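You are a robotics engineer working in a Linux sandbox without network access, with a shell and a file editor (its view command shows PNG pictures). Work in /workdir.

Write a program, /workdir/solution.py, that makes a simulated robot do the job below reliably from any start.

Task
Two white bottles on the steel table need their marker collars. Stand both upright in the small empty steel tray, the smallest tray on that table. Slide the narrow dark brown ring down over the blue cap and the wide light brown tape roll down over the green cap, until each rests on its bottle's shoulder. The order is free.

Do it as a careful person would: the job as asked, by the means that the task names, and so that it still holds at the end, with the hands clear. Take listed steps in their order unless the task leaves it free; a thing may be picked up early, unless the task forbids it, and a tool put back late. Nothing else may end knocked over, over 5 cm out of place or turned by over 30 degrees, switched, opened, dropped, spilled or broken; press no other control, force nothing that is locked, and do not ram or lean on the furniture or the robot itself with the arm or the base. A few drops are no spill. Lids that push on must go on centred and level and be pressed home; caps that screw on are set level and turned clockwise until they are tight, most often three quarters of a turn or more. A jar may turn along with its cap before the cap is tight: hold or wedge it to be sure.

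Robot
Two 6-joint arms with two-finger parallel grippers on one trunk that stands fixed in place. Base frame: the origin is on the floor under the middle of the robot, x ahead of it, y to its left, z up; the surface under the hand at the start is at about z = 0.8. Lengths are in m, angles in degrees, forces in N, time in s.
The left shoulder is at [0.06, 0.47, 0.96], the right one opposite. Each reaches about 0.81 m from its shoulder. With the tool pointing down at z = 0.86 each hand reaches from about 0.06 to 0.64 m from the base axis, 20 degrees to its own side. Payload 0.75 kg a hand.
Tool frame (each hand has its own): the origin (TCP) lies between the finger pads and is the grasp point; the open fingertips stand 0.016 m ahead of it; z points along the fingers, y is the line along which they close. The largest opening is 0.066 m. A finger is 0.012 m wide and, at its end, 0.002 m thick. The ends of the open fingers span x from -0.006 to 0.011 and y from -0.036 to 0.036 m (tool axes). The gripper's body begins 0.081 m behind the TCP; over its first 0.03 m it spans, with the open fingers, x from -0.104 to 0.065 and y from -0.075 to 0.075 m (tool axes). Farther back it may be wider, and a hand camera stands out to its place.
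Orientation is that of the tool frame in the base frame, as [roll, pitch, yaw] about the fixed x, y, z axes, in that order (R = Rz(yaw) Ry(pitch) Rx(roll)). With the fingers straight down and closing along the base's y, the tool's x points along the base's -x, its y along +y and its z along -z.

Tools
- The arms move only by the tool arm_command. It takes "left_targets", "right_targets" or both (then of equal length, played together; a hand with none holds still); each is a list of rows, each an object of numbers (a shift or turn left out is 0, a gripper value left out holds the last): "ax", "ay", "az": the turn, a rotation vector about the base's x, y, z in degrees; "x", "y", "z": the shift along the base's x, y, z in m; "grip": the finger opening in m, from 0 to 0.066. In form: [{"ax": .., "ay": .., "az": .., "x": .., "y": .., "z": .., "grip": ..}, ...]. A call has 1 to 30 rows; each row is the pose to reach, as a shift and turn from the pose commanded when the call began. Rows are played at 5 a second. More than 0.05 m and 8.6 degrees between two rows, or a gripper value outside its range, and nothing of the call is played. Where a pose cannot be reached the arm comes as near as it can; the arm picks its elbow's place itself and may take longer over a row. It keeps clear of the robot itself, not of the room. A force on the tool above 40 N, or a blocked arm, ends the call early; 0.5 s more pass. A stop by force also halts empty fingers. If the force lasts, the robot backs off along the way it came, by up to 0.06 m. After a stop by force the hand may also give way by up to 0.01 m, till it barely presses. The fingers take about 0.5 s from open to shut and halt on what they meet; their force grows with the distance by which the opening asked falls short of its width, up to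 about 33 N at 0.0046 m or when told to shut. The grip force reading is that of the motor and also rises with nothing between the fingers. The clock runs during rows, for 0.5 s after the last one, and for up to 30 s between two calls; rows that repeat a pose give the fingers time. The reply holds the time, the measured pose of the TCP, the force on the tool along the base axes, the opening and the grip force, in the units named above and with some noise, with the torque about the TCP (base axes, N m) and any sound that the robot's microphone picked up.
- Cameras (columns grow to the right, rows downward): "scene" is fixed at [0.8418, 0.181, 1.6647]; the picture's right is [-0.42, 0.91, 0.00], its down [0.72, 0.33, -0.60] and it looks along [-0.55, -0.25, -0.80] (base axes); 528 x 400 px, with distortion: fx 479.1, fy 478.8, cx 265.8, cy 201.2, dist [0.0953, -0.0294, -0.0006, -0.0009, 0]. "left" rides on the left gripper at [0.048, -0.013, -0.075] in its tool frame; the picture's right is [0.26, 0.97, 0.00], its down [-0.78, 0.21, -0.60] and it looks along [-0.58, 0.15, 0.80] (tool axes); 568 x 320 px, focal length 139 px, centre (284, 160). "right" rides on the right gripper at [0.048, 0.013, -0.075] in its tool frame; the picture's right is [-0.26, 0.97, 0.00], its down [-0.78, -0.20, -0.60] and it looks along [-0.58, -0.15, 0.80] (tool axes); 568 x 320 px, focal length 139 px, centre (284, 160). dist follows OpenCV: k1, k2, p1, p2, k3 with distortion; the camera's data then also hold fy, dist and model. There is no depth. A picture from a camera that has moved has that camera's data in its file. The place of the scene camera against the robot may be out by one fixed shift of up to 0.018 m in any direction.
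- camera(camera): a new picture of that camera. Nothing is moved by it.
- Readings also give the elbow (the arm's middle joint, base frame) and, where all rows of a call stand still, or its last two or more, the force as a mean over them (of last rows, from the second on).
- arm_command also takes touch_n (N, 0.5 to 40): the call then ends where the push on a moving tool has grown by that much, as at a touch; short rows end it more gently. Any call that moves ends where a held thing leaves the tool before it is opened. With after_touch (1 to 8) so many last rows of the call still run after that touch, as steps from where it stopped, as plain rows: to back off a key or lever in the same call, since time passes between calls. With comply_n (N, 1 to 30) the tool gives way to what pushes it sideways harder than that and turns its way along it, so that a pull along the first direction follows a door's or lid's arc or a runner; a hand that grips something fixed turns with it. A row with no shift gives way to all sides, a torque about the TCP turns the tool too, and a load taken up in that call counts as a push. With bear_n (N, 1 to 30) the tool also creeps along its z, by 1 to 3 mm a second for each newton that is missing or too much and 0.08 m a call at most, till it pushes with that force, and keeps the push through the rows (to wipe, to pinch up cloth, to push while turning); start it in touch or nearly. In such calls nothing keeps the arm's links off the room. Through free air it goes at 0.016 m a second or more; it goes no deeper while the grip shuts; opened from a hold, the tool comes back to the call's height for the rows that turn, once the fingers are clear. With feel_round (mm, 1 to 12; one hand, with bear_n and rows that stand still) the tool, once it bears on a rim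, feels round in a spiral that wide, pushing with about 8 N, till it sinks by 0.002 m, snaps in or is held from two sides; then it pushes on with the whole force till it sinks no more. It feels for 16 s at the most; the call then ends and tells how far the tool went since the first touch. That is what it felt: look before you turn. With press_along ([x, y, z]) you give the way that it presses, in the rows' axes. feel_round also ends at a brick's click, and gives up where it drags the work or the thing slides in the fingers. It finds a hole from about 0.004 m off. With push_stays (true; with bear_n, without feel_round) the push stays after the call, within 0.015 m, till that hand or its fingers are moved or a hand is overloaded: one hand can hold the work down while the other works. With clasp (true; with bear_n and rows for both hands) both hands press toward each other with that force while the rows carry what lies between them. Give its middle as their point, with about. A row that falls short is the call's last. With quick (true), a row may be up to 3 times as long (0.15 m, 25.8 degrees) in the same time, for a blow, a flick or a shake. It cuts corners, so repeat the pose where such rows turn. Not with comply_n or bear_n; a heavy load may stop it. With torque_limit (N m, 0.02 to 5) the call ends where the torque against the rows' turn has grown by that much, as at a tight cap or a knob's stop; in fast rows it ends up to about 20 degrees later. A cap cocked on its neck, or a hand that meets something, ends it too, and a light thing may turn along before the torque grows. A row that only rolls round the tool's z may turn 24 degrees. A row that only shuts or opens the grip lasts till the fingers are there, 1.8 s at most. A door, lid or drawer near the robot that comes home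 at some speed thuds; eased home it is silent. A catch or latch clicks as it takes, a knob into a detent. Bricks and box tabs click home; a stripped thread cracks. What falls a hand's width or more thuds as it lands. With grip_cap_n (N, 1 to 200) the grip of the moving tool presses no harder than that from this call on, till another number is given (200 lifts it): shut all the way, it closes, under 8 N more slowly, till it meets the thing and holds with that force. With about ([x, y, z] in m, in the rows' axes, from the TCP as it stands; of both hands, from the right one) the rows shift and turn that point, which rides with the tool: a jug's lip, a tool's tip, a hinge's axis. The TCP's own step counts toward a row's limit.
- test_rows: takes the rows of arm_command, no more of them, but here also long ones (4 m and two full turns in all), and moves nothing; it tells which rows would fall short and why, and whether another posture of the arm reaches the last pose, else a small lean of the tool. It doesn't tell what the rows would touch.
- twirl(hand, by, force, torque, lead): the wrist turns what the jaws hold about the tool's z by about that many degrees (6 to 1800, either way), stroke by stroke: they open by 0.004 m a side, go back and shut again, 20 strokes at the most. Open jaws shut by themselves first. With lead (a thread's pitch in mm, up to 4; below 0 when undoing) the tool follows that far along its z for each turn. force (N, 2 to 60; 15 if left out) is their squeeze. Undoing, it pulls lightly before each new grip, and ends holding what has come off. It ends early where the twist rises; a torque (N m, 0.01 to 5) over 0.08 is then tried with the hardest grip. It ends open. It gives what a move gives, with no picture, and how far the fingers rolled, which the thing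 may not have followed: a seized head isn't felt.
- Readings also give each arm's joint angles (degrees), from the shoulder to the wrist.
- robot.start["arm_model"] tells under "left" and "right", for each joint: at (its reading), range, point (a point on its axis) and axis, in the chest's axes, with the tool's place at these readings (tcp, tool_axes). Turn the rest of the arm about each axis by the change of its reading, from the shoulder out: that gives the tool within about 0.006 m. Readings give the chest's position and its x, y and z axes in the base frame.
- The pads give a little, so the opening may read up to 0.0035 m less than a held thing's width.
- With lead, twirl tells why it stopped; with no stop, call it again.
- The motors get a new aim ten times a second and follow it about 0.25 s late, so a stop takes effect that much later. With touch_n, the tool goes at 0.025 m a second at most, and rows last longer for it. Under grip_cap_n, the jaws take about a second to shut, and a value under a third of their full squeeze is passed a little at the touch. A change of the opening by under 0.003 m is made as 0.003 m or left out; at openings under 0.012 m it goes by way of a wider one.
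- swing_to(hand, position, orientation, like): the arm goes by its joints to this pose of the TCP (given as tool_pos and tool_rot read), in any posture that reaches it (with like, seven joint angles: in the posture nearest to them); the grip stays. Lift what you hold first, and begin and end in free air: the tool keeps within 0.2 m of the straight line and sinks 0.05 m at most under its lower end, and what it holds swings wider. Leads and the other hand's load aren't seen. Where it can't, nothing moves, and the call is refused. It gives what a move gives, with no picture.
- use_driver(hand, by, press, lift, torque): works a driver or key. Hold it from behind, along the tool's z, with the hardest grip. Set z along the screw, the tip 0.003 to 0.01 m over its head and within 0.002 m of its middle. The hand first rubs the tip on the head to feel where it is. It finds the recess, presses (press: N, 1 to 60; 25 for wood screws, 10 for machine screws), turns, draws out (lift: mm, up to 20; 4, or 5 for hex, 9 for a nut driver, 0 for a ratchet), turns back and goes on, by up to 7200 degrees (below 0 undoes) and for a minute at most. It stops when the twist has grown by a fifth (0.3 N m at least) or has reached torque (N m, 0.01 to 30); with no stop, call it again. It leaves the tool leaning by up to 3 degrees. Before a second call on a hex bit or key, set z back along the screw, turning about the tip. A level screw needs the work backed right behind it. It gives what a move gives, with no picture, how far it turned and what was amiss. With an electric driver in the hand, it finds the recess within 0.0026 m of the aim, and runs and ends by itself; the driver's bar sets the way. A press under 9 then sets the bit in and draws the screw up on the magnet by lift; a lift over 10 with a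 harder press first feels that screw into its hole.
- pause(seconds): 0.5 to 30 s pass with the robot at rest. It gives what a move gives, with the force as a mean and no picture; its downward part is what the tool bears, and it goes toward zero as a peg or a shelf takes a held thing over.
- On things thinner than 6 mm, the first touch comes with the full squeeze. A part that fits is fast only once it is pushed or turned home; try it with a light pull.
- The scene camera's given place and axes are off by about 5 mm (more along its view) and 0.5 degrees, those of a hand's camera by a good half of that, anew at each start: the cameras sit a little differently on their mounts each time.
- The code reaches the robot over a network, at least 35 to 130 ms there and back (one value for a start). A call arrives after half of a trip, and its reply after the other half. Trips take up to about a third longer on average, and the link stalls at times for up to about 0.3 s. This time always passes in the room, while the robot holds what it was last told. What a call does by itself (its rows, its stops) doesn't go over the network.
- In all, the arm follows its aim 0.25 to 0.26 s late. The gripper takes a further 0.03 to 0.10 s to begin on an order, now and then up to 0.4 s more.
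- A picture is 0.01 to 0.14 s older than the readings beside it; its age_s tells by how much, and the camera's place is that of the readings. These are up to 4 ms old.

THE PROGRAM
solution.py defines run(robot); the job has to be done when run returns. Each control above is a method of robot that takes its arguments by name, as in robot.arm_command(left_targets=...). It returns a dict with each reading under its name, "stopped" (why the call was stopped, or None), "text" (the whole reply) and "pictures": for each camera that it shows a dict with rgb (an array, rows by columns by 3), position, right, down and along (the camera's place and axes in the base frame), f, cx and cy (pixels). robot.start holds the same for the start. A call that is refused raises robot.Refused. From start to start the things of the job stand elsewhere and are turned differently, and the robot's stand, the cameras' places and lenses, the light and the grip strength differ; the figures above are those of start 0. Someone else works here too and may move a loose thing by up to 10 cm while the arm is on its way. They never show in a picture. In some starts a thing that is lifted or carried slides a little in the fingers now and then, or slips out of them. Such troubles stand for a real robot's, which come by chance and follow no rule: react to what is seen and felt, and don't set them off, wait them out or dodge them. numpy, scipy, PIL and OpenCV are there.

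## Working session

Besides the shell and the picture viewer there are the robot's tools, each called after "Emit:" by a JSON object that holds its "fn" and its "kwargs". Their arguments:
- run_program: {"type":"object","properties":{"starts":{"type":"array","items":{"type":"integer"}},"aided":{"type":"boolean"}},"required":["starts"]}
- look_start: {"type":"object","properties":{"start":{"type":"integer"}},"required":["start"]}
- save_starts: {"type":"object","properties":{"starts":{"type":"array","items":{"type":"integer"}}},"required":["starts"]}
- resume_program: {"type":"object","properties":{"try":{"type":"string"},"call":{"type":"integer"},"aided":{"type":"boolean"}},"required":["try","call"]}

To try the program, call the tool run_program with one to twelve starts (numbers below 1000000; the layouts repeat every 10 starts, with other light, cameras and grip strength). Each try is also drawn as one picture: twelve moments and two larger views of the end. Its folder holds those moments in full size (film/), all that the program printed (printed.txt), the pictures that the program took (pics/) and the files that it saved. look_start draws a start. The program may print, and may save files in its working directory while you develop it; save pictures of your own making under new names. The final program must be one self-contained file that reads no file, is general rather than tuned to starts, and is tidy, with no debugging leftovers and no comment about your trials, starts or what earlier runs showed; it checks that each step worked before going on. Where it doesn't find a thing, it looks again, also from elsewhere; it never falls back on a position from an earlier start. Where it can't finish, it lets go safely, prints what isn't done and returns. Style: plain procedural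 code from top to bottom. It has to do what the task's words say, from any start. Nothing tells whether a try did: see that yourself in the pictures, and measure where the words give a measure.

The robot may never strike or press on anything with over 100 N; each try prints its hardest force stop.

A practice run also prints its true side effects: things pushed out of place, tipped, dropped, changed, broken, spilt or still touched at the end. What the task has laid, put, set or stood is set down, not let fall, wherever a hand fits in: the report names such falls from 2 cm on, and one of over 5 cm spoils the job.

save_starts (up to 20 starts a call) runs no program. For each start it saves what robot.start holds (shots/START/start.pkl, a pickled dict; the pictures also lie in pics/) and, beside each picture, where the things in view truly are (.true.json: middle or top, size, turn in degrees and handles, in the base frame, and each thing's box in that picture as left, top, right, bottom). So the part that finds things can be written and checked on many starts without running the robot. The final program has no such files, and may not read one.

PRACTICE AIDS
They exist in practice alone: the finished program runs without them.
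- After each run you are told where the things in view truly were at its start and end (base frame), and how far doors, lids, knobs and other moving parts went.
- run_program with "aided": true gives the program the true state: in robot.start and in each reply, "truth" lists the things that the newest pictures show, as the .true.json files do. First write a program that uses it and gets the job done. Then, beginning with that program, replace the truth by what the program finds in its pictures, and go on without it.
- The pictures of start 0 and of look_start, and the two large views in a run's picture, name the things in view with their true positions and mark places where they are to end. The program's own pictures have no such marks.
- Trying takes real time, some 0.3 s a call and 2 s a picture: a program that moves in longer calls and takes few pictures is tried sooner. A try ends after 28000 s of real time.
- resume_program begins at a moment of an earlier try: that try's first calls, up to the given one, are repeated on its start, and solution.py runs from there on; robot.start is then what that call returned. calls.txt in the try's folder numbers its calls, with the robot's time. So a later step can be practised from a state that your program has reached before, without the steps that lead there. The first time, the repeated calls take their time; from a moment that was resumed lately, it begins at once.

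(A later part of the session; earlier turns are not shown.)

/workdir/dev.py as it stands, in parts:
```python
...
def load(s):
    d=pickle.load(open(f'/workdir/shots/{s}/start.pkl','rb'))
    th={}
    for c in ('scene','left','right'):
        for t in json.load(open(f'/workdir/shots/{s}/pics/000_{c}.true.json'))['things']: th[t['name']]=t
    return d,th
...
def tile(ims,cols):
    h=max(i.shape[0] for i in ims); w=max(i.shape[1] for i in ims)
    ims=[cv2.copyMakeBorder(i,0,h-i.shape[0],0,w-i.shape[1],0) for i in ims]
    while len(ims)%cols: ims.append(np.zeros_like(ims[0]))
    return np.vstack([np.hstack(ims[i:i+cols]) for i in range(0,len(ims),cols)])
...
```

```bash
cd /workdir && cat > sh.sh <<'E'
#!/bin/bash
sed -E 's/ +/ /g; s/\[ /[/g; s/ \]/]/g; s/,//g; s/0\.([0-9]{3})[0-9]/.\1/g; s/0\././g' /workdir/runs/$1/out.txt | awk '/^#[0-9]+ cam/{printf " |%s",$1; next} /^ /{printf "%s", $0; next} {printf "\n%s",$0}'; echo
E
chmod +x sh.sh; ./sh.sh 009_start4 | cut -c1-330
```

```text
 TRUE blue [.371 .382 .895] tilt 0 yaw -111.0 TRUE narrow [.255 .164 .824] tilt 0 yaw -1.0 TRUE green [.476 -.256 .885] tilt 0 yaw -148.0 TRUE wide [.271 -.064 .824] tilt 0 yaw -8.0 TRUE tray [.527 .072 .821] tilt 0 yaw 97.0
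#1 l t=2 n=7 [.249 .469 1.127] F11 w .066 
#2 r t=5 n=10 [.251 -.467 1.1314] F11 w .066  |#3 spot scene blue [.373 .375 .99] .98 1.00 .0 spot scene green [.477 -.266 .97] .98 1.00 .1 spot scene wide [.273 -.073 .848] .95 .98 .2 spot scene narrow [.257 .156 .848] .91 .71 .1 tray scene [.532 .063] 96.0 .81 |#4 spot left narrow [.244 .13 .876] .89 .82 4.8 |#5 spot right wid
ROUND {'green' 'blue' 'tray' 'narrow' 'wide'} ['green' 'blue' 'wide' 'narrow']
PLAN green right 0 (45 array([46. -5.])) 1.4 True [.501 -.017 .974]
#6 r t=8 n=8 [.411 -.275 1.0729] F12 w .066 
#7 r t=9 n=2 [.413 -.270 1.043] F7 w .066  |#8 spot right green [.47 -.242 .975] .98 .99 3.9
#9 r t=11 n=4 [.443 -.241 1.005] F9 w .066  |#10 spot right green [.471 -.253 .97] .98 .97 4.3
#11 r t=12 n=4 [.466 -.241 .967] F14 w .066  |#12 spot right green [.472 -.253 .969] .98 .97 5.3
#13 r t=14 n=1 [.468 -.241 .967] F13 w .037 
#14 r t=15 n=4 [.469 -.242 1.0317] F15 w .037  TRUE green [.477 -.253 .948] tilt 0 yaw -148.0 |#15 held green [-5.211 1.767 -4.089] was [-7.071 . -2.071] [.47 -.25 1.035] [-.041 .015 .999] .95
#16 r t=18 n=12 [.497 -.014 1.0232] F27 w .037  TRUE green [.501 -.018 .942] tilt 3 yaw -97.0 |#17 held green [-5.431 2.609 -3.594] was [-5.211 1.767 -4.089] [.5 -.018 1.029] [.015 -.02 1.] .84 |#18 tray scene [.525 .074] 98.0 .66 tray hand (array([.537 .073]) 98.0 .2088926901817322)
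#19 r t=20 n=4 [.497 .002 .982] F4 w .037  TRUE green [.504 -.002 .9] tilt 1 yaw -97.0
#20 r t=22 n=4 [.497 .004 .970] F12 w .037  TRUE green [.506 .001 .889] tilt 0 yaw -97.0 |#21 held green [-5.435 2.51 -3.849] was [-5.431 2.609 -3.594] [.5 . .977] [-.028 -.04 .999] .98
#22 r t=23 n=1 [.496 .005 .970] F9 w .066 
#23 r t=25 n=7 [.464 -.031 1.0209] F16 w .066  |#24 spot right green [.502 -. .977] .98 .99 4.0
#25 r t=26 n=4 [.439 -.061 1.0794] F19 w .066 
#26 r t=29 n=12 [.253 -.470 1.1304] F9 w .066  |#27 spot scene blue [.368 .38 .99] .98 1.00 .0 spot scene green [.5 -.003 .97] .98 .99 .0 spot scene wide [.267 -.063 .848] .95 .97 .1 spot scene narrow [.251 .163 .848] .94 .73 .1 tray scene [.525 .072] 98.0 .72 |#28 spot left narrow [.251 .164 .851] .94 .84 .8 |#29 spot right wid
ROUND {'green' 'blue' 'tray' 'narrow' 'wide'} ['blue' 'wide' 'narrow']
PLAN blue left 0 (25 array([-38. -16.])) .1 True [.479 .136 .994]
#30 l t=32 n=5 [.338 .373 1.067] F7 w .066  |#31 spot left blue [.373 .392 .99] .98 .99 1.7
#32 l t=34 n=4 [.354 .38 1.0233] F7 w .066  |#33 spot left blue [.37 .388 .989] .98 1.00 2.6
#34 l t=35 n=4 [.367 .381 .987] F8 w .066  |#35 spot left blue [.369 .388 .99] .92 .96 3.4
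#36 l t=37 n=1 [.367 .382 .986] F7 w .036 
#37 l t=38 n=4 [.371 .378 1.0518] F14 w .036  TRUE blue [.377 .379 .96] tilt 1 yaw -111.0 |#38 held blue [-4.212 -.305 -6.255] was [-4.226 . -4.063] [.373 .386 1.056] [-.076 .02 .997] .93
#39 l t=42 n=14 [.474 .134 1.0463] F23 w .036  TRUE blue [.476 .131 .953] tilt 1 yaw -134.0 |#40 held blue [-3.754 -.316 -5.891] was [-4.212 -.305 -6.255] [.477 .138 1.05] [-.029 .041 .999] .84 |#41 tray scene [.526 .077] 96.0 .63 tray hand (array([.532 .074]) 96.0 .331252363681793)
#42 l t=44 n=4 [.480 .138 1.0008] F2 w .036  TRUE blue [.482 .134 .908] tilt 0 yaw -134.0
#43 l t=45 n=3 [.483 .137 .992] F17 w .037  TRUE blue [.484 .134 .9] tilt 2 yaw -134.0 |#44 held blue [-4.208 .084 -5.443] was [-3.754 -.316 -5.891] [.485 .14 .996] [-.038 .032 .999] .93
#45 l t=46 n=1 [.483 .139 .990] F4 w .065  TRUE blue [.482 .135 .899] tilt 0 yaw -134.0
#46 l t=48 n=6 [.466 .149 1.0445] F8 w .065  |#47 spot left blue [.482 .143 .996] .98 .99 2.4
#48 l t=49 n=2 [.457 .155 1.0793] F8 w .065 
#49 l t=52 n=10 [.248 .452 1.1314] F11 w .065  |#50 spot scene blue [.478 .137 .99] .98 .99 .0 spot scene green [.501 .001 .97] .98 .97 .0 spot scene wide [.267 -.059 .848] .95 .98 .2 spot scene narrow [.251 .169 .848] .93 .73 .1 tray scene [.524 .076] 96.0 .69 |#51 spot left wide [.266 -.068 .85] .38 .62 1.8 spot left narrow [.
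ROUND {'green' 'blue' 'tray' 'narrow' 'wide'} ['wide' 'narrow']
PLAN wide right 1 (45 array([47. 93.])) 1.5 True [.502 .002 .978]
#53 r t=58 n=17 [.319 -.126 1.066] F14 w .066 
#54 r t=60 n=6 [.315 -.122 .917] F7 w .061  |#55 spot right wide [.269 -.062 .848] .90 .87 1.1
#56 r t=61 n=4 [.314 -.09 .873] F13 w .061  TRUE wide [.316 -.106 .824] tilt 0 yaw -8.0 |#57 TRUE wide [.324 -.113 .824] tilt 0 yaw -8.0 spot right wide [.274 -.022 .84] .35 .11 2.5
TROUBLE wide it is no longer where it was |#58 |#59
#60 r t=65 n=13 [.327 -.235 1.0667] F8 w .061 
#61 r t=69 n=18 [.254 -.474 1.1311] F13 w .066  |#62 spot scene blue [.478 .135 .99] .98 .99 .0 spot scene green [.501 -. .97] .98 .97 .0 spot scene wide [.32 -.11 .848] .98 .99 .2 spot scene narrow [.252 .167 .848] .92 .75 .1 tray scene [.526 .075] 98.0 .69 |#63 spot left wide [.306 -.079 .876] .45 .16 .6 spot left narrow [.252
ROUND {'green' 'blue' 'tray' 'narrow' 'wide'} ['wide' 'narrow']
PLAN wide right 1 (45 array([47. 99.])) 1.2 True [.502 .002 .978]
#65 r t=75 n=18 [.376 -.169 1.0648] F16 w .066 
#66 r t=77 n=6 [.373 -.166 .914] F5 w .061  |#67 spot right wide [.321 -.112 .848] .98 .89 .9
#68 r t=79 n=4 [.371 -.133 .871] F14 w .061  |#69 spot right wide [.321 -.111 .848] .92 .79 1.0
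#70 r t=80 n=4 [.363 -.106 .835] F14 w .061  |#71 spot right wide [.321 -.109 .848] .56 .58 .5
#72 r t=82 n=1 [.363 -.103 .836] F7 w .029  TRUE wide [.327 -.117 .824] tilt 0 yaw -74.0
#73 r t=85 n=12 [.370 -.110 1.0465] F12 w .027  TRUE wide [.327 -.122 1.031] tilt 6 yaw -77.0 |#74 held wide [.676 49.66 -5.63] was [-7.071 48. -2.071] [.321 -.123 1.056] [-.04 -.11 .993] .41
#75 r t=88 n=9 [.468 .045 1.0611] F30 w .027  TRUE wide [.438 .069 1.035] tilt 6 yaw -13.0 |#76 held wide [.012 49.527 -4.718] was [.676 49.66 -5.63] [.431 .072 1.06] [-.107 -.002 .994] .35 spot right green [.5 .002 .975] .98 .93 3.2
#77 r t=90 n=7 [.541 -.022 1.061] F18 w .027  TRUE wide [.511 .003 1.037] tilt 6 yaw -131.0
#78 r t=91 n=4 [.540 -.023 1.0352] F32 w .027  TRUE wide [.51 .001 1.012] tilt 6 yaw -13.0 |#79 held wide [.568 49.618 -5.686] was [.676 49.66 -5.63] [.503 .001 1.037] [-.102 -.045 .994] .38
#80 r t=93 n=5 [.538 -.023 .994] F7 w .027  TRUE wide [.508 .0 .971] tilt 6 yaw -13.0 |#81 held wide [1.05 49.455 -5.052] was [.676 49.66 -5.63] [.501 .001 .995] [-.098 -.046 .994] .43
#82 r t=94 n=3 [.538 -.021 .977] F8 w .027  TRUE green [.512 .005 .889] tilt 0 yaw -99.0 TRUE wide [.508 .003 .954] tilt 6 yaw -13.0 |#83 held wide [.67 49.124 -5.212] was [1.05 49.455 -5.052] [.502 .003 .979] [-.093 -.056 .994] .54
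#84 r t=96 n=1 [.538 -.021 .977] F10 w .036 
#85 r t=98 n=7 [.509 -.056 1.0338] F21 w .036  |#86 spot right wide [.502 .001 .979] .85 .79 7.9
#87 r t=99 n=3 [.489 -.079 1.0772] F20 w .036 
#88 r t=102 n=12 [.252 -.473 1.1279] F13 w .065  |#89 spot scene blue [.478 .135 .99] .98 .97 .0 spot scene narrow [.252 .166 .848] .93 .75 .1 tray scene [.526 .075] 98.0 .57 |#90 spot left narrow [.252 .164 .846] .90 .80 .4 |#91
ROUND {'tray' 'narrow' 'blue'} ['narrow']
PLAN narrow left -1 (25 array([-38. -88.])) .8 True [.479 .137 .991]
#92 l t=107 n=15 [.288 .194 1.0854] F13 w .065 
#93 l t=108 n=6 [.291 .191 .930] F7 w .038  |#94 spot left narrow [.254 .165 .849] .88 .90 .9
#95 l t=110 n=4 [.298 .174 .885] F6 w .038  |#96 spot left narrow [.253 .166 .849] .96 .95 .8
#97 l t=112 n=4 [.3 .168 .848] F7 w .038  |#98 spot left narrow [.252 .167 .848] .88 .91 .9
#99 l t=113 n=1 [.299 .167 .847] F5 w .004  TRUE narrow [.255 .166 .826] tilt 4 yaw -13.0
#100 l t=116 n=13 [.292 .162 1.0642] F9 w .004  TRUE narrow [.257 .163 1.039] tilt 3 yaw -13.0 |#101 held narrow [-3.232 -36.738 -9.253] was [-4.226 -38.5 -4.063] [.256 .167 1.064] [.047 .025 .999] .75
#102 l t=118 n=9 [.454 .106 1.0567] F19 w .004  TRUE narrow [.433 .076 1.037] tilt 2 yaw 37.0 |#103 held narrow [-3.486 -36.728 -8.839] was [-3.232 -36.738 -9.253] [.431 .078 1.062] [.026 .028 .999] .51 spot left blue [.48 .137 .993] .98 .97 1.9
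#104 l t=120 n=6 [.504 .163 1.0545] F2 w .004  TRUE narrow [.482 .131 1.035] tilt 3 yaw 37.0
#105 l t=122 n=2 [.502 .166 1.0449] F23 w .004  TRUE narrow [.48 .134 1.025] tilt 3 yaw 37.0 |#106 held narrow [-3.23 -36.602 -8.712] was [-3.486 -36.728 -8.839] [.479 .138 1.049] [.024 .049 .998] .59
#107 l t=123 n=5 [.503 .166 1.0075] F6 w .004  TRUE narrow [.48 .134 .988] tilt 3 yaw 37.0 |#108 held narrow [-3.302 -36.436 -8.631] was [-3.23 -36.602 -8.712] [.478 .137 1.012] [.02 .057 .998] .61
#109 l t=125 n=4 [.506 .167 .987] F10 w .004  TRUE blue [.482 .133 .9] tilt 1 yaw -134.0 TRUE narrow [.482 .135 .968] tilt 3 yaw 37.0 |#110 held narrow [-3.517 -36.567 -8.834] was [-3.302 -36.436 -8.631] [.48 .138 .992] [.011 .056 .998] .64
#111 l t=126 n=1 [.506 .168 .986] F7 w .014  TRUE blue [.481 .135 .899] tilt 1 yaw -134.0 TRUE narrow [.482 .137 .967] tilt 3 yaw 35.0
#112 l t=128 n=6 [.489 .177 1.0446] F7 w .014  |#113 spot left narrow [.479 .139 .991] .62 .88 2.0
#114 l t=129 n=2 [.479 .182 1.0827] F8 w .014 
#115 l t=131 n=10 [.248 .452 1.1315] F11 w .066  |#116 tray scene [.526 .074] 98.0 .52 |#117 |#118
ROUND {'tray'} []
```

View /workdir/runs/009_start4/film.png

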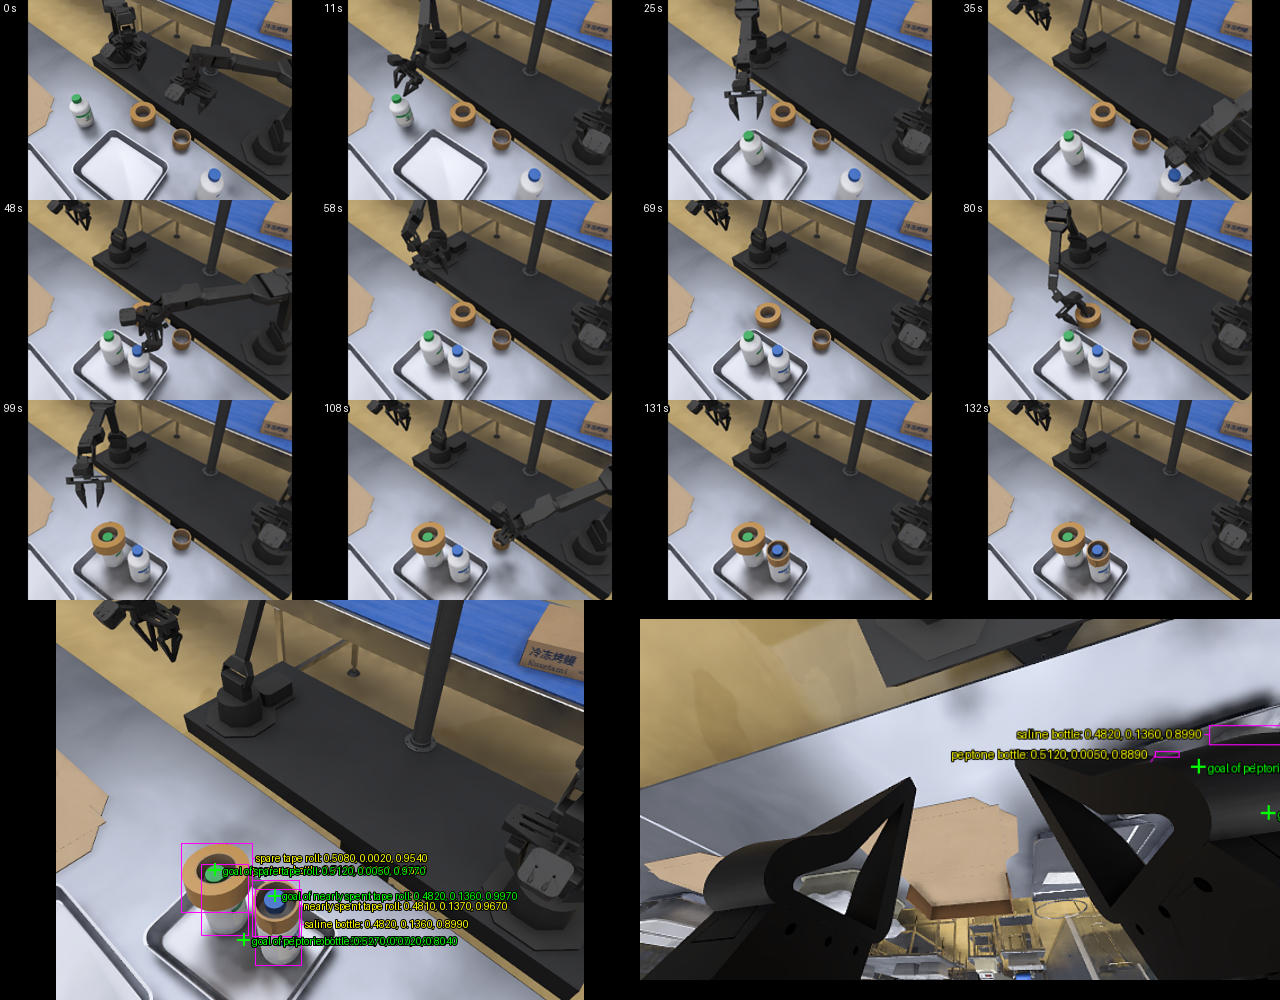

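Emit:
{"fn": "run_program", "kwargs": {"starts": [0,1,2,3,5,6,7,8,9,10,11,12], "aided": true}}

```text
start 0: the program ran to its end; ended at 112 s after 106 calls; force stops 0; side effects: none; picture: runs/010_start0/film.png
truly, at the start (base frame, m): saline bottle middle [0.438, 0.214, 0.895], turned -86.0 degrees; steel tray top [0.5, -0.003, 0.804], turned -90.0 degrees; nearly spent tape roll middle [0.312, 0.203, 0.824], turned -70.0 degrees; peptone bottle middle [0.565, -0.229, 0.885], turned -85.0 degrees; spare tape roll middle [0.281, -0.219, 0.824], turned 37.0 degrees; steel freezing tray middle [0.5, -0.003, 0.821], turned -90.0 degrees
truly, at the end (base frame, m): saline bottle middle [0.467, 0.065, 0.899], turned -96.0 degrees; steel tray top [0.5, -0.003, 0.804], turned -90.0 degrees; nearly spent tape roll middle [0.465, 0.066, 0.967], turned -42.0 degrees; peptone bottle middle [0.468, -0.077, 0.889], turned -66.0 degrees; spare tape roll middle [0.468, -0.078, 0.954], turned 4.0 degrees
truly, parts that move: third carton left flap turns from 90 (shut) to 0 (open) degrees: -0 at the start, -0 to -0 on the way, -0 at the end

start 1: the program ran to its end; ended at 88 s after 100 calls; force stops 0; side effects: reagent tipped; reagent was dropped, not set down; picture: runs/010_start1/film.png
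truly, at the start (base frame, m): saline bottle middle [0.414, 0.379, 0.895], turned -87.0 degrees; steel tray top [0.536, 0.136, 0.804], turned 100.0 degrees; nearly spent tape roll middle [0.253, 0.389, 0.824], turned 84.0 degrees; peptone bottle middle [0.39, -0.173, 0.885], turned -79.0 degrees; spare tape roll middle [0.269, 0.083, 0.824], turned 100.0 degrees; steel freezing tray middle [0.536, 0.136, 0.821], turned 100.0 degrees
truly, at the end (base frame, m): saline bottle middle [0.414, 0.379, 0.895], turned -87.0 degrees; steel tray top [0.536, 0.136, 0.804], turned 100.0 degrees; nearly spent tape roll middle [0.253, 0.389, 0.824], turned 84.0 degrees; peptone bottle middle [0.371, 0.007, 0.841], turned 6.0 degrees; spare tape roll middle [0.243, 0.133, 0.824], turned 107.0 degrees
truly, parts that move: third carton left flap turns from 90 (shut) to 0 (open) degrees: -0 at the start, -0 to -0 on the way, -0 at the end
#16 r t=16 n=8 [0.3097, -0.0872, 1.0286] F6 w 0.0 stopped in row 7 (right hand): the held thing left the tool;
TROUBLE green it slipped out of the fingers
TROUBLE green it is no longer where it was
TROUBLE green it is no longer where it was
TROUBLE green it is no longer where it was
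TROUBLE green it is no longer where it was
TROUBLE green it is no longer where it was
TROUBLE green it is no longer where it was
TROUBLE green it is no longer where it was
TROUBLE green it is no longer where it was

start 2: the program ran to its end; ended at 159 s after 140 calls; force stops 0; side effects: none; picture: runs/010_start2/film.png
truly, at the start (base frame, m): saline bottle middle [0.526, 0.084, 0.895], turned -88.0 degrees; steel tray top [0.611, -0.17, 0.804], turned -91.0 degrees; nearly spent tape roll middle [0.302, -0.12, 0.824], turned -158.0 degrees; peptone bottle middle [0.492, -0.535, 0.885], turned 68.0 degrees; spare tape roll middle [0.317, -0.446, 0.824], turned -74.0 degrees; steel freezing tray middle [0.611, -0.17, 0.821], turned -91.0 degrees
truly, at the end (base frame, m): saline bottle middle [0.579, -0.102, 0.899], turned -118.0 degrees; nearly spent tape roll middle [0.575, -0.105, 0.967], turned 149.0 degrees; peptone bottle middle [0.577, -0.242, 0.889], turned 100.0 degrees; spare tape roll middle [0.575, -0.244, 0.954], turned -77.0 degrees
truly, parts that move: third carton front flap turns from 90 (shut) to 0 (open) degrees: 0 at the start, 0 to 0 on the way, 0 at the end; third carton lid turns from 90 (shut) to 0 (open) degrees: -0 at the start, -0 to -0 on the way, -0 at the end; third carton left flap turns from 90 (shut) to 0 (open) degrees: -0 at the start, -0 to -0 on the way, -0 at the end
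TROUBLE narrow it is no longer where it was

start 3: the program ran to its end; ended at 129 s after 122 calls; force stops 0; side effects: none; picture: runs/010_start3/film.png
truly, at the start (base frame, m): saline bottle middle [0.314, 0.367, 0.895], turned 6.0 degrees; steel tray top [0.528, 0.05, 0.804], turned 79.0 degrees; nearly spent tape roll middle [0.275, 0.165, 0.824], turned -49.0 degrees; peptone bottle middle [0.465, -0.266, 0.885], turned -12.0 degrees; spare tape roll middle [0.262, -0.059, 0.824], turned 9.0 degrees; steel freezing tray middle [0.528, 0.05, 0.821], turned 79.0 degrees
truly, at the end (base frame, m): saline bottle middle [0.512, 0.131, 0.899], turned 37.0 degrees; steel tray top [0.528, 0.05, 0.804], turned 79.0 degrees; nearly spent tape roll middle [0.51, 0.136, 0.967], turned -1.0 degrees; peptone bottle middle [0.484, -0.004, 0.889], turned 30.0 degrees; spare tape roll middle [0.483, -0.006, 0.954], turned -32.0 degrees; steel cup middle [0.607, 0.461, 0.851], turned 5.0 degrees
truly, parts that move: third carton left flap turns from 90 (shut) to 0 (open) degrees: -0 at the start, -0 to -0 on the way, -0 at the end; third carton front flap turns from 90 (shut) to 0 (open) degrees: 0 at the start, 0 to 0 on the way, 0 at the end
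#14 r t=16 n=4 [0.4626, -0.2718, 1.0419] F4 w 0.0 stopped in row 4 (right hand): the held thing left the tool;
TROUBLE green it slipped out of the fingers

start 5: the program ran to its end; ended at 138 s after 133 calls; force stops 0; side effects: none; picture: runs/010_start5/film.png
truly, at the start (base frame, m): saline bottle middle [0.294, 0.22, 0.895], turned 80.0 degrees; steel tray top [0.5, -0.071, 0.804], turned -90.0 degrees; nearly spent tape roll middle [0.284, 0.043, 0.824], turned 105.0 degrees; peptone bottle middle [0.416, -0.315, 0.885], turned 111.0 degrees; spare tape roll middle [0.269, -0.213, 0.824], turned 102.0 degrees; steel freezing tray middle [0.5, -0.071, 0.821], turned -90.0 degrees
truly, at the end (base frame, m): saline bottle middle [0.471, -0.002, 0.899], turned 46.0 degrees; steel tray top [0.5, -0.071, 0.804], turned -90.0 degrees; nearly spent tape roll middle [0.469, 0.002, 0.967], turned 134.0 degrees; peptone bottle middle [0.468, -0.13, 0.889], turned 126.0 degrees; spare tape roll middle [0.466, -0.134, 0.954], turned 66.0 degrees
truly, parts that move: third carton left flap turns from 90 (shut) to 0 (open) degrees: -0 at the start, -0 to -0 on the way, -0 at the end; third carton front flap turns from 90 (shut) to 0 (open) degrees: 0 at the start, 0 to 0 on the way, 0 at the end
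#37 l t=37 n=4 [0.2973, 0.2232, 1.0646] F3 w 0.0 stopped in row 4 (left hand): the held thing left the tool; t
TROUBLE blue it slipped out of the fingers
TROUBLE narrow it is no longer where it was

start 6: the program ran to its end; ended at 118 s after 106 calls; force stops 0; side effects: none; picture: runs/010_start6/film.png
truly, at the start (base frame, m): saline bottle middle [0.307, 0.205, 0.895], turned 38.0 degrees; steel tray top [0.532, -0.065, 0.804], turned 80.0 degrees; nearly spent tape roll middle [0.262, 0.041, 0.824], turned 47.0 degrees; peptone bottle middle [0.474, -0.326, 0.885], turned 166.0 degrees; spare tape roll middle [0.275, -0.29, 0.824], turned 142.0 degrees; steel freezing tray middle [0.532, -0.065, 0.821], turned 80.0 degrees
truly, at the end (base frame, m): saline bottle middle [0.513, 0.01, 0.899], turned 55.0 degrees; steel tray top [0.532, -0.065, 0.804], turned 80.0 degrees; nearly spent tape roll middle [0.512, 0.015, 0.967], turned 91.0 degrees; peptone bottle middle [0.489, -0.124, 0.889], turned -174.0 degrees; spare tape roll middle [0.49, -0.125, 0.954], turned 116.0 degrees; third carton front flap middle [0.521, -0.59, 0.802], turned to 0.0 degrees (shut 90.0, open 0.0)
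truly, parts that move: third carton front flap turns from 90 (shut) to 0 (open) degrees: 0 at the start, 0 to 0 on the way, 0 at the end; third carton left flap turns from 90 (shut) to 0 (open) degrees: -0 at the start, -0 to -0 on the way, -0 at the end; third carton lid turns from 90 (shut) to 0 (open) degrees: -0 at the start, -0 to -0 on the way, -0 at the end

start 7: the program ran to its end; ended at 123 s after 120 calls; force stops 0; side effects: none; picture: runs/010_start7/film.png
truly, at the start (base frame, m): saline bottle middle [0.457, 0.167, 0.895], turned 147.0 degrees; steel tray top [0.5, -0.126, 0.804], turned -90.0 degrees; nearly spent tape roll middle [0.271, -0.058, 0.824], turned 62.0 degrees; peptone bottle middle [0.458, -0.486, 0.885], turned -10.0 degrees; spare tape roll middle [0.268, -0.225, 0.824], turned 113.0 degrees; steel freezing tray middle [0.5, -0.126, 0.821], turned -90.0 degrees
truly, at the end (base frame, m): saline bottle middle [0.466, -0.057, 0.899], turned 160.0 degrees; steel tray top [0.5, -0.126, 0.804], turned -90.0 degrees; nearly spent tape roll middle [0.466, -0.059, 0.967], turned 65.0 degrees; peptone bottle middle [0.467, -0.193, 0.889], turned 27.0 degrees; spare tape roll middle [0.469, -0.192, 0.954], turned 98.0 degrees
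truly, parts that move: third carton front flap turns from 90 (shut) to 0 (open) degrees: 0 at the start, 0 to 0 on the way, 0 at the end; third carton left flap turns from 90 (shut) to 0 (open) degrees: -0 at the start, -0 to -0 on the way, -0 at the end; third carton lid turns from 90 (shut) to 0 (open) degrees: -0 at the start, -0 to -0 on the way, -0 at the end
TROUBLE narrow it is no longer where it was

start 8: the program ran to its end; ended at 65 s after 66 calls; force stops 0; side effects: stock tape is still touched; picture: runs/010_start8/film.png
truly, at the start (base frame, m): saline bottle middle [0.381, 0.052, 0.895], turned 102.0 degrees; steel tray top [0.506, -0.175, 0.804], turned -93.0 degrees; nearly spent tape roll middle [0.263, -0.079, 0.824], turned 102.0 degrees; peptone bottle middle [0.373, -0.474, 0.885], turned 147.0 degrees; spare tape roll middle [0.3, -0.27, 0.824], turned -90.0 degrees
truly, at the end (base frame, m): saline bottle middle [0.48, -0.099, 0.899], turned 85.0 degrees; steel tray top [0.506, -0.175, 0.804], turned -93.0 degrees; nearly spent tape roll middle [0.263, -0.079, 0.824], turned 102.0 degrees; peptone bottle middle [0.469, -0.241, 0.889], turned 177.0 degrees; spare tape roll middle [0.423, -0.153, 1.039], turned -81.0 degrees; steel freezing tray middle [0.506, -0.175, 0.821], turned -93.0 degrees
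truly, parts that move: third carton front flap turns from 90 (shut) to 0 (open) degrees: 0 at the start, 0 to 0 on the way, 0 at the end; third carton left flap turns from 90 (shut) to 0 (open) degrees: -0 at the start, -0 to -0 on the way, -0 at the end
TROUBLE wide the bottle is no longer where it was

start 9: the program ran to its end; ended at 110 s after 106 calls; force stops 0; side effects: none; picture: runs/010_start9/film.png
truly, at the start (base frame, m): saline bottle middle [0.358, 0.407, 0.895], turned 65.0 degrees; steel tray top [0.506, 0.059, 0.804], turned 87.0 degrees; nearly spent tape roll middle [0.251, 0.236, 0.824], turned 22.0 degrees; peptone bottle middle [0.535, -0.238, 0.885], turned -64.0 degrees; spare tape roll middle [0.278, -0.027, 0.824], turned 58.0 degrees; steel freezing tray middle [0.506, 0.059, 0.821], turned 87.0 degrees
truly, at the end (base frame, m): saline bottle middle [0.475, 0.126, 0.899], turned 38.0 degrees; steel tray top [0.506, 0.059, 0.804], turned 87.0 degrees; nearly spent tape roll middle [0.474, 0.13, 0.967], turned 84.0 degrees; peptone bottle middle [0.467, 0.006, 0.889], turned -30.0 degrees; spare tape roll middle [0.466, 0.004, 0.954], turned 20.0 degrees
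truly, parts that move: third carton left flap turns from 90 (shut) to 0 (open) degrees: -0 at the start, -0 to -0 on the way, -0 at the end

start 10: the program ran to its end; ended at 107 s after 106 calls; force stops 0; side effects: none; picture: runs/010_start10/film.png
truly, at the start (base frame, m): saline bottle middle [0.438, 0.214, 0.895], turned -86.0 degrees; steel tray top [0.5, -0.003, 0.804], turned -90.0 degrees; nearly spent tape roll middle [0.312, 0.203, 0.824], turned -70.0 degrees; peptone bottle middle [0.565, -0.229, 0.885], turned -85.0 degrees; spare tape roll middle [0.281, -0.219, 0.824], turned 37.0 degrees; steel freezing tray middle [0.5, -0.003, 0.821], turned -90.0 degrees
truly, at the end (base frame, m): saline bottle middle [0.47, 0.067, 0.899], turned -96.0 degrees; steel tray top [0.5, -0.003, 0.804], turned -90.0 degrees; nearly spent tape roll middle [0.469, 0.069, 0.967], turned -43.0 degrees; peptone bottle middle [0.467, -0.074, 0.889], turned -66.0 degrees; spare tape roll middle [0.467, -0.075, 0.954], turned 6.0 degrees
truly, parts that move: third carton left flap turns from 90 (shut) to 0 (open) degrees: -0 at the start, -0 to -0 on the way, -0 at the end

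start 11: the program ran to its end; ended at 115 s after 107 calls; force stops 1, the hardest at 40 N; side effects: none; picture: runs/010_start11/film.png
truly, at the start (base frame, m): saline bottle middle [0.414, 0.379, 0.895], turned -87.0 degrees; steel tray top [0.536, 0.136, 0.804], turned 100.0 degrees; nearly spent tape roll middle [0.253, 0.389, 0.824], turned 84.0 degrees; peptone bottle middle [0.39, -0.173, 0.885], turned -79.0 degrees; spare tape roll middle [0.269, 0.083, 0.824], turned 100.0 degrees; steel freezing tray middle [0.536, 0.136, 0.821], turned 100.0 degrees; steel cup middle [0.607, 0.484, 0.851], turned 5.0 degrees
truly, at the end (base frame, m): saline bottle middle [0.487, 0.196, 0.899], turned -104.0 degrees; steel tray top [0.536, 0.136, 0.804], turned 100.0 degrees; nearly spent tape roll middle [0.489, 0.2, 0.967], turned 118.0 degrees; peptone bottle middle [0.522, 0.059, 0.889], turned -116.0 degrees; spare tape roll middle [0.52, 0.064, 0.954], turned -163.0 degrees
truly, parts that move: third carton left flap turns from 90 (shut) to 0 (open) degrees: -0 at the start, -0 to -0 on the way, -0 at the end
#20 r t=22 n=2 [0.5153, 0.0596, 0.9666] F12 w 0.037 stopped in row 2 (right hand): the force on the tool passe

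start 12: the program ran to its end; ended at 154 s after 140 calls; force stops 0; side effects: none; picture: runs/010_start12/film.png
truly, at the start (base frame, m): saline bottle middle [0.526, 0.084, 0.895], turned -88.0 degrees; steel tray top [0.611, -0.17, 0.804], turned -91.0 degrees; nearly spent tape roll middle [0.302, -0.12, 0.824], turned -158.0 degrees; peptone bottle middle [0.492, -0.535, 0.885], turned 68.0 degrees; spare tape roll middle [0.317, -0.446, 0.824], turned -74.0 degrees
truly, at the end (base frame, m): saline bottle middle [0.58, -0.094, 0.899], turned -177.0 degrees; steel tray top [0.611, -0.17, 0.804], turned -91.0 degrees; nearly spent tape roll middle [0.578, -0.096, 0.967], turned 154.0 degrees; peptone bottle middle [0.581, -0.236, 0.889], turned 101.0 degrees; spare tape roll middle [0.58, -0.237, 0.954], turned -80.0 degrees
truly, parts that move: third carton front flap turns from 90 (shut) to 0 (open) degrees: 0 at the start, 0 to 0 on the way, 0 at the end; third carton lid turns from 90 (shut) to 0 (open) degrees: -0 at the start, -0 to -0 on the way, -0 at the end; third carton left flap turns from 90 (shut) to 0 (open) degrees: -0 at the start, -0 to -0 on the way, -0 at the end
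TROUBLE narrow it is no longer where it was
```

```bash
cd /workdir && ./sh.sh 010_start1 | sed -n 9,16p | cut -c1-400; grep -A6 '^#14 ' runs/010_start3/out.txt | cut -c1-200;  grep -A6 '^#37 ' runs/010_start5/out.txt | cut -c1-200; ./sh.sh 010_start8 | tail -4 | cut -c1-400; python3 - <<'E'
import pickle
L=pickle.load(open('/workdir/runs/010_start1/log.pkl','rb')); print(L[16][2]['text'][:900]); print(L[16][2].keys())
E
grep -B6 'TROUBLE narrow' runs/010_start{2,5,7,12}/out.txt | grep -E 'TRUE|spot' | cut -c9-120; ./sh.sh 010_start11 | grep -A2 -B3 '^#20 '| cut -c1-250
```

```text
#11 r t=10 n=3 [.387 -.175 .963] F6 w .066  |#12 spot right green [.387 -.175 .97] .98 1.00 3.6
#13 r t=12 n=1 [.387 -.175 .963] F11 w .037 
#14 r t=13 n=5 [.391 -.173 1.0305] F14 w .037  TRUE green [.395 -.169 .953] tilt 1 yaw -79.0 |#15 held green [-4.09 .82 -6.173] was [-2.588 -. -4.659] [.391 -.172 1.038] [-.031 -.027 .999] .93
#16 r t=16 n=8 [.309 -.087 1.0286] F6 w .0 stopped in row 7 (right hand): the held thing left the tool; the commanded pose is now the measured one TRUE green [.357 .006 .841] tilt 90 yaw 6.0 TRUE wide [.243 .133 .824] tilt 0 yaw 107.0
TROUBLE green it slipped out of the fingers |#17 TRUE green [.359 .006 .841] tilt 90 yaw 6.0 |#18 TRUE green [.363 .006 .841] tilt 90 yaw 6.0
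#19 r t=17 n=3 [.306 -.091 1.075] F8 w .0  TRUE green [.371 .007 .841] tilt 90 yaw 6.0
#20 r t=20 n=10 [.251 -.470 1.1323] F8 w .066  |#21 spot scene blue [.411 .388 .99] .98 1.00 .0 spot scene green [.404 .031 .97] .85 .59 .0 spot scene wide [.237 .136 .848] .98 .84 .1 spot scene narrow [.247 .397 .848] .78 .72 .1 tray scene [.535 .141] 99.0 .74 |#22 spot left wide [.239 .134 .847] .75 .98 2.9 spot left narrow [.251 .386 .78] .59 .50 1.1 |#23
ROUND {'green' 'blue' 'tray' 'wide' 'narrow'} ['green' 'blue' 'wide' 'narrow']
#14 r t=16 n=4 [0.4626, -0.2718, 1.0419] F4 w 0.0 stopped in row 4 (right hand): the held thing left the tool; the commanded pose is now the measured one
      TRUE green [0.463, -0.263, 0.885] tilt 0 yaw -6.0
TROUBLE green it slipped out of the fingers
#15 cam right
#16 cam scene
#17 r t=18 n=3 [0.4472, -0.2938, 1.0791] F10 w 0.0 
#18 r t=21 n=13 [0.2516, -0.4642, 1.1311] F10 w 0.0654 
#37 l t=37 n=4 [0.2973, 0.2232, 1.0646] F3 w 0.0 stopped in row 4 (left hand): the held thing left the tool; the commanded pose is now the measured one
      TRUE blue [0.297, 0.219, 0.895] tilt 0 yaw 78.0
TROUBLE blue it slipped out of the fingers
#38 cam left
#39 cam scene
#40 l t=38 n=2 [0.2932, 0.2353, 1.0835] F9 w 0.0 
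#41 l t=42 n=15 [0.2527, 0.4605, 1.1322] F14 w 0.066 
#60 r t=60 n=1 [.317 -.315 .844] F5 w .026  TRUE wide [.296 -.271 .824] tilt 0 yaw -87.0
#61 r t=63 n=12 [.316 -.311 1.0573] F11 w .026  TRUE wide [.298 -.27 1.036] tilt 1 yaw -86.0 |#62 held wide [1.243 5.929 -6.446] was [-2.588 48. -4.659] [.296 -.272 1.061] [-.044 -.003 .999] .48
#63 r t=65 n=7 [.444 -.196 1.0606] F20 w .026  TRUE wide [.422 -.153 1.039] tilt 1 yaw -82.0 |#64 held wide [.126 51.215 -6.03] was [1.243 5.929 -6.446] [.421 -.156 1.063] [-.043 -.01 .999] .51 spot right green [.494 -.252 .94] .98 .64 .8
TROUBLE wide the bottle is no longer where it was |#65 |#66
time: 15.7
left_tool_pos: [0.2504, 0.4715, 1.1288]
left_tool_rot: [-179.8, 0.0, -179.8]
left_wrist_force: [3.3, -1.4, 5.6]
left_moment: [0.09, 0.28, 0.05]
left_grip_width: 0.066
left_grasp_force: 0.1
left_joint angles: [-0.6, -30.1, 0.0, 104.8, 0.2, 105.3, -0.5]
left_elbow: [-0.0389, 0.4688, 1.2492]
right_tool_pos: [0.3097, -0.0872, 1.0286]
right_tool_rot: [178.4, 16.4, -126.6]
right_wrist_force: [-3.7, -3.2, -2.6]
right_moment: [0.19, -0.24, 0.01]
right_grip_width: 0.0
right_grasp_force: 25.6
right_joint angles: [56.6, 8.2, 0.0, 87.2, 0.7, 68.2, 2.7]
right_elbow: [0.116, -0.385, 1.248]
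right joints allow a turn about the tool's z of: [170.0, -170.0]
chest position: [0.0001, 0.0001, 0.9602]
chest axes: [[1.0, 0.0, 0.0], [0.0, 1.0, 0.0], [0.0, 0.0, 1.0]]
stopped in row 7 (right hand): the held thing left the tool; the commanded pose is now the measured one
dict_keys(['stopped', 'text', 'time', 'left_tool_pos', 'left_tool_rot', 'left_wrist_force', 'left_moment', 'left_grip_width', 'left_grasp_force', 'left_joint angles', 'left_elbow', 'right_tool_pos', 'right_tool_rot', 'right_wrist_force', 'right_moment', 'right_grip_width', 'right_grasp_force', 'right_joint angles', 'right_elbow', "right joints allow a turn about the tool's z of", 'chest position', 'chest axes', 'stopped in row 7 (right hand)', 'truth', 'pictures'])
_start2/out.txt-  spot right narrow [ 0.303 -0.12   0.848] 0.82 0.80 0.5
_start2/out.txt-      TRUE narrow [0.329, -0.172, 0.824] tilt 0 yaw -159.0
_start2/out.txt-  spot right narrow [ 0.33  -0.168  0.847] 0.51 0.38 0.7
_start5/out.txt-  spot left narrow [0.282 0.047 0.848] 0.85 0.83 0.3
_start5/out.txt-      TRUE narrow [0.29, -0.044, 0.824] tilt 0 yaw 106.0
_start5/out.txt-  spot left narrow [0.282 0.016 0.842] 0.44 0.13 4.5
_start7/out.txt-  spot right narrow [ 0.274 -0.056  0.849] 0.95 0.89 0.1
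_start7/out.txt-      TRUE narrow [0.305, 0.025, 0.824] tilt 0 yaw 65.0
_start12/out.txt-      TRUE narrow [0.303, -0.122, 0.824] tilt 0 yaw -158.0
_start12/out.txt-  spot right narrow [ 0.302 -0.118  0.849] 0.84 0.75 0.5
_start12/out.txt-      TRUE narrow [0.332, -0.2, 0.824] tilt 0 yaw -158.0
_start12/out.txt-  spot right narrow [ 0.301 -0.123  0.833] 0.40 0.08 0.4
#14 r t=15 n=4 [.390 -.179 1.0266] F15 w .037  TRUE green [.392 -.173 .949] tilt 1 yaw -79.0 |#15 held green [-5.019 1.176 -5.306] was [-8.192 . -.736] [.386 -.178 1.034] [-.023 -.072 .997] .95
#16 r t=19 n=14 [.520 .062 1.0253] F33 w .037  TRUE green [.524 .066 .948] tilt 1 yaw -116.0 |#17 held green [-4.617 .442 -5.537] was [-5.019 1.176 -5.306] [.515 .065 1.032] [-.052 -.018 .998] 1.00 |#18 tray scene [.532 .135] 101.0 .79 tray hand (arr
#19 r t=20 n=4 [.517 .06 .972] F40 w .037  TRUE green [.52 .064 .895] tilt 0 yaw -117.0
#20 r t=22 n=2 [.515 .059 .966] F12 w .037 stopped in row 2 (right hand): the force on the tool passed its limit at 40 N (the readings are from after the stop); the commanded pose is now the me TRUE green [.518 .064 .889] tilt 0 yaw -116.0
#21 r t=22 n=2 [.516 .06 .967] F5 w .037  |#22 held green [-4.681 .14 -5.79] was [-4.617 .442 -5.537] [.511 .061 .974] [-.052 -.046 .998] 1.00
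#23 r t=24 n=1 [.517 .06 .968] F7 w .065  TRUE green [.518 .066 .889] tilt 0 yaw -116.0
```

View /workdir/runs/010_start1/film.png

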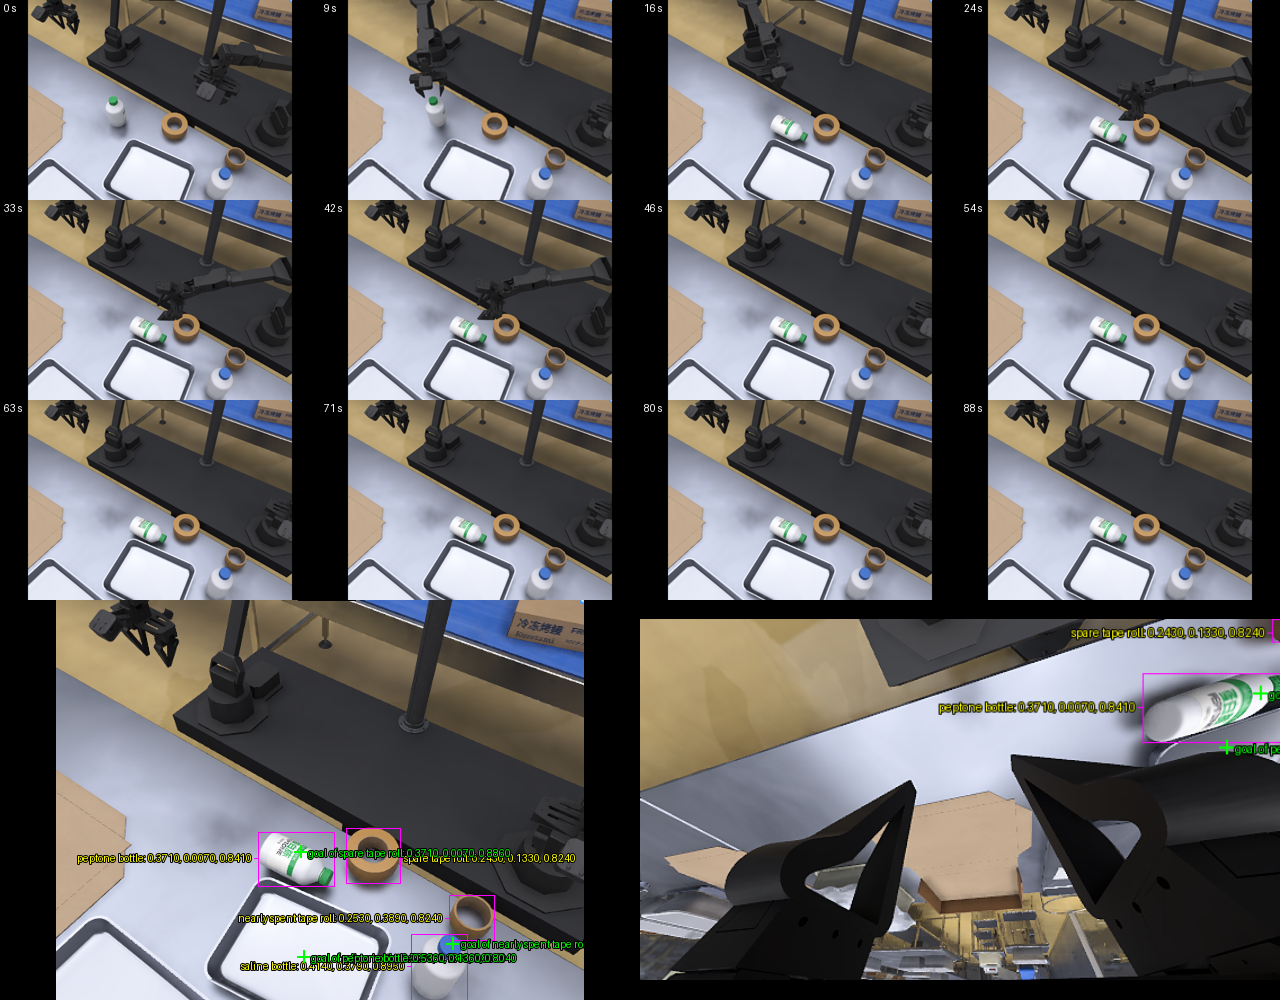

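```bash
cd /workdir && cat > pics.py <<'E'
import sys
from dev import *
# usage: pics.py scale cols run:n,n,n ...
k=float(sys.argv[1]); ims=[]
for a in sys.argv[3:]:
    run,ns=a.split(':')[:2]; crop=[int(x) for x in a.split(':')[2].split(',')] if a.count(':')>1 else None
    for n in ns.split(','):
        L=pickle.load(open(f'/workdir/runs/{run}/log.pkl','rb')); im=list(L[int(n)][2]['pictures'].values())[0]['rgb'][:,:,::-1].copy()
        if crop: im=im[crop[1]:crop[3],crop[0]:crop[2]]
        im=cv2.resize(im,None,fx=k,fy=k,interpolation=cv2.INTER_CUBIC); cv2.putText(im,run[9:]+'#'+n,(5,18),0,0.6,(0,255,255),2); ims.append(im)
cv2.imwrite('/workdir/v/z.png',tile(ims,int(sys.argv[2])))
E
python3 pics.py 1.4 2 010_start8:64 009_start4:76 010_start1:21 009_start4:86
```

```text
(no output)
```

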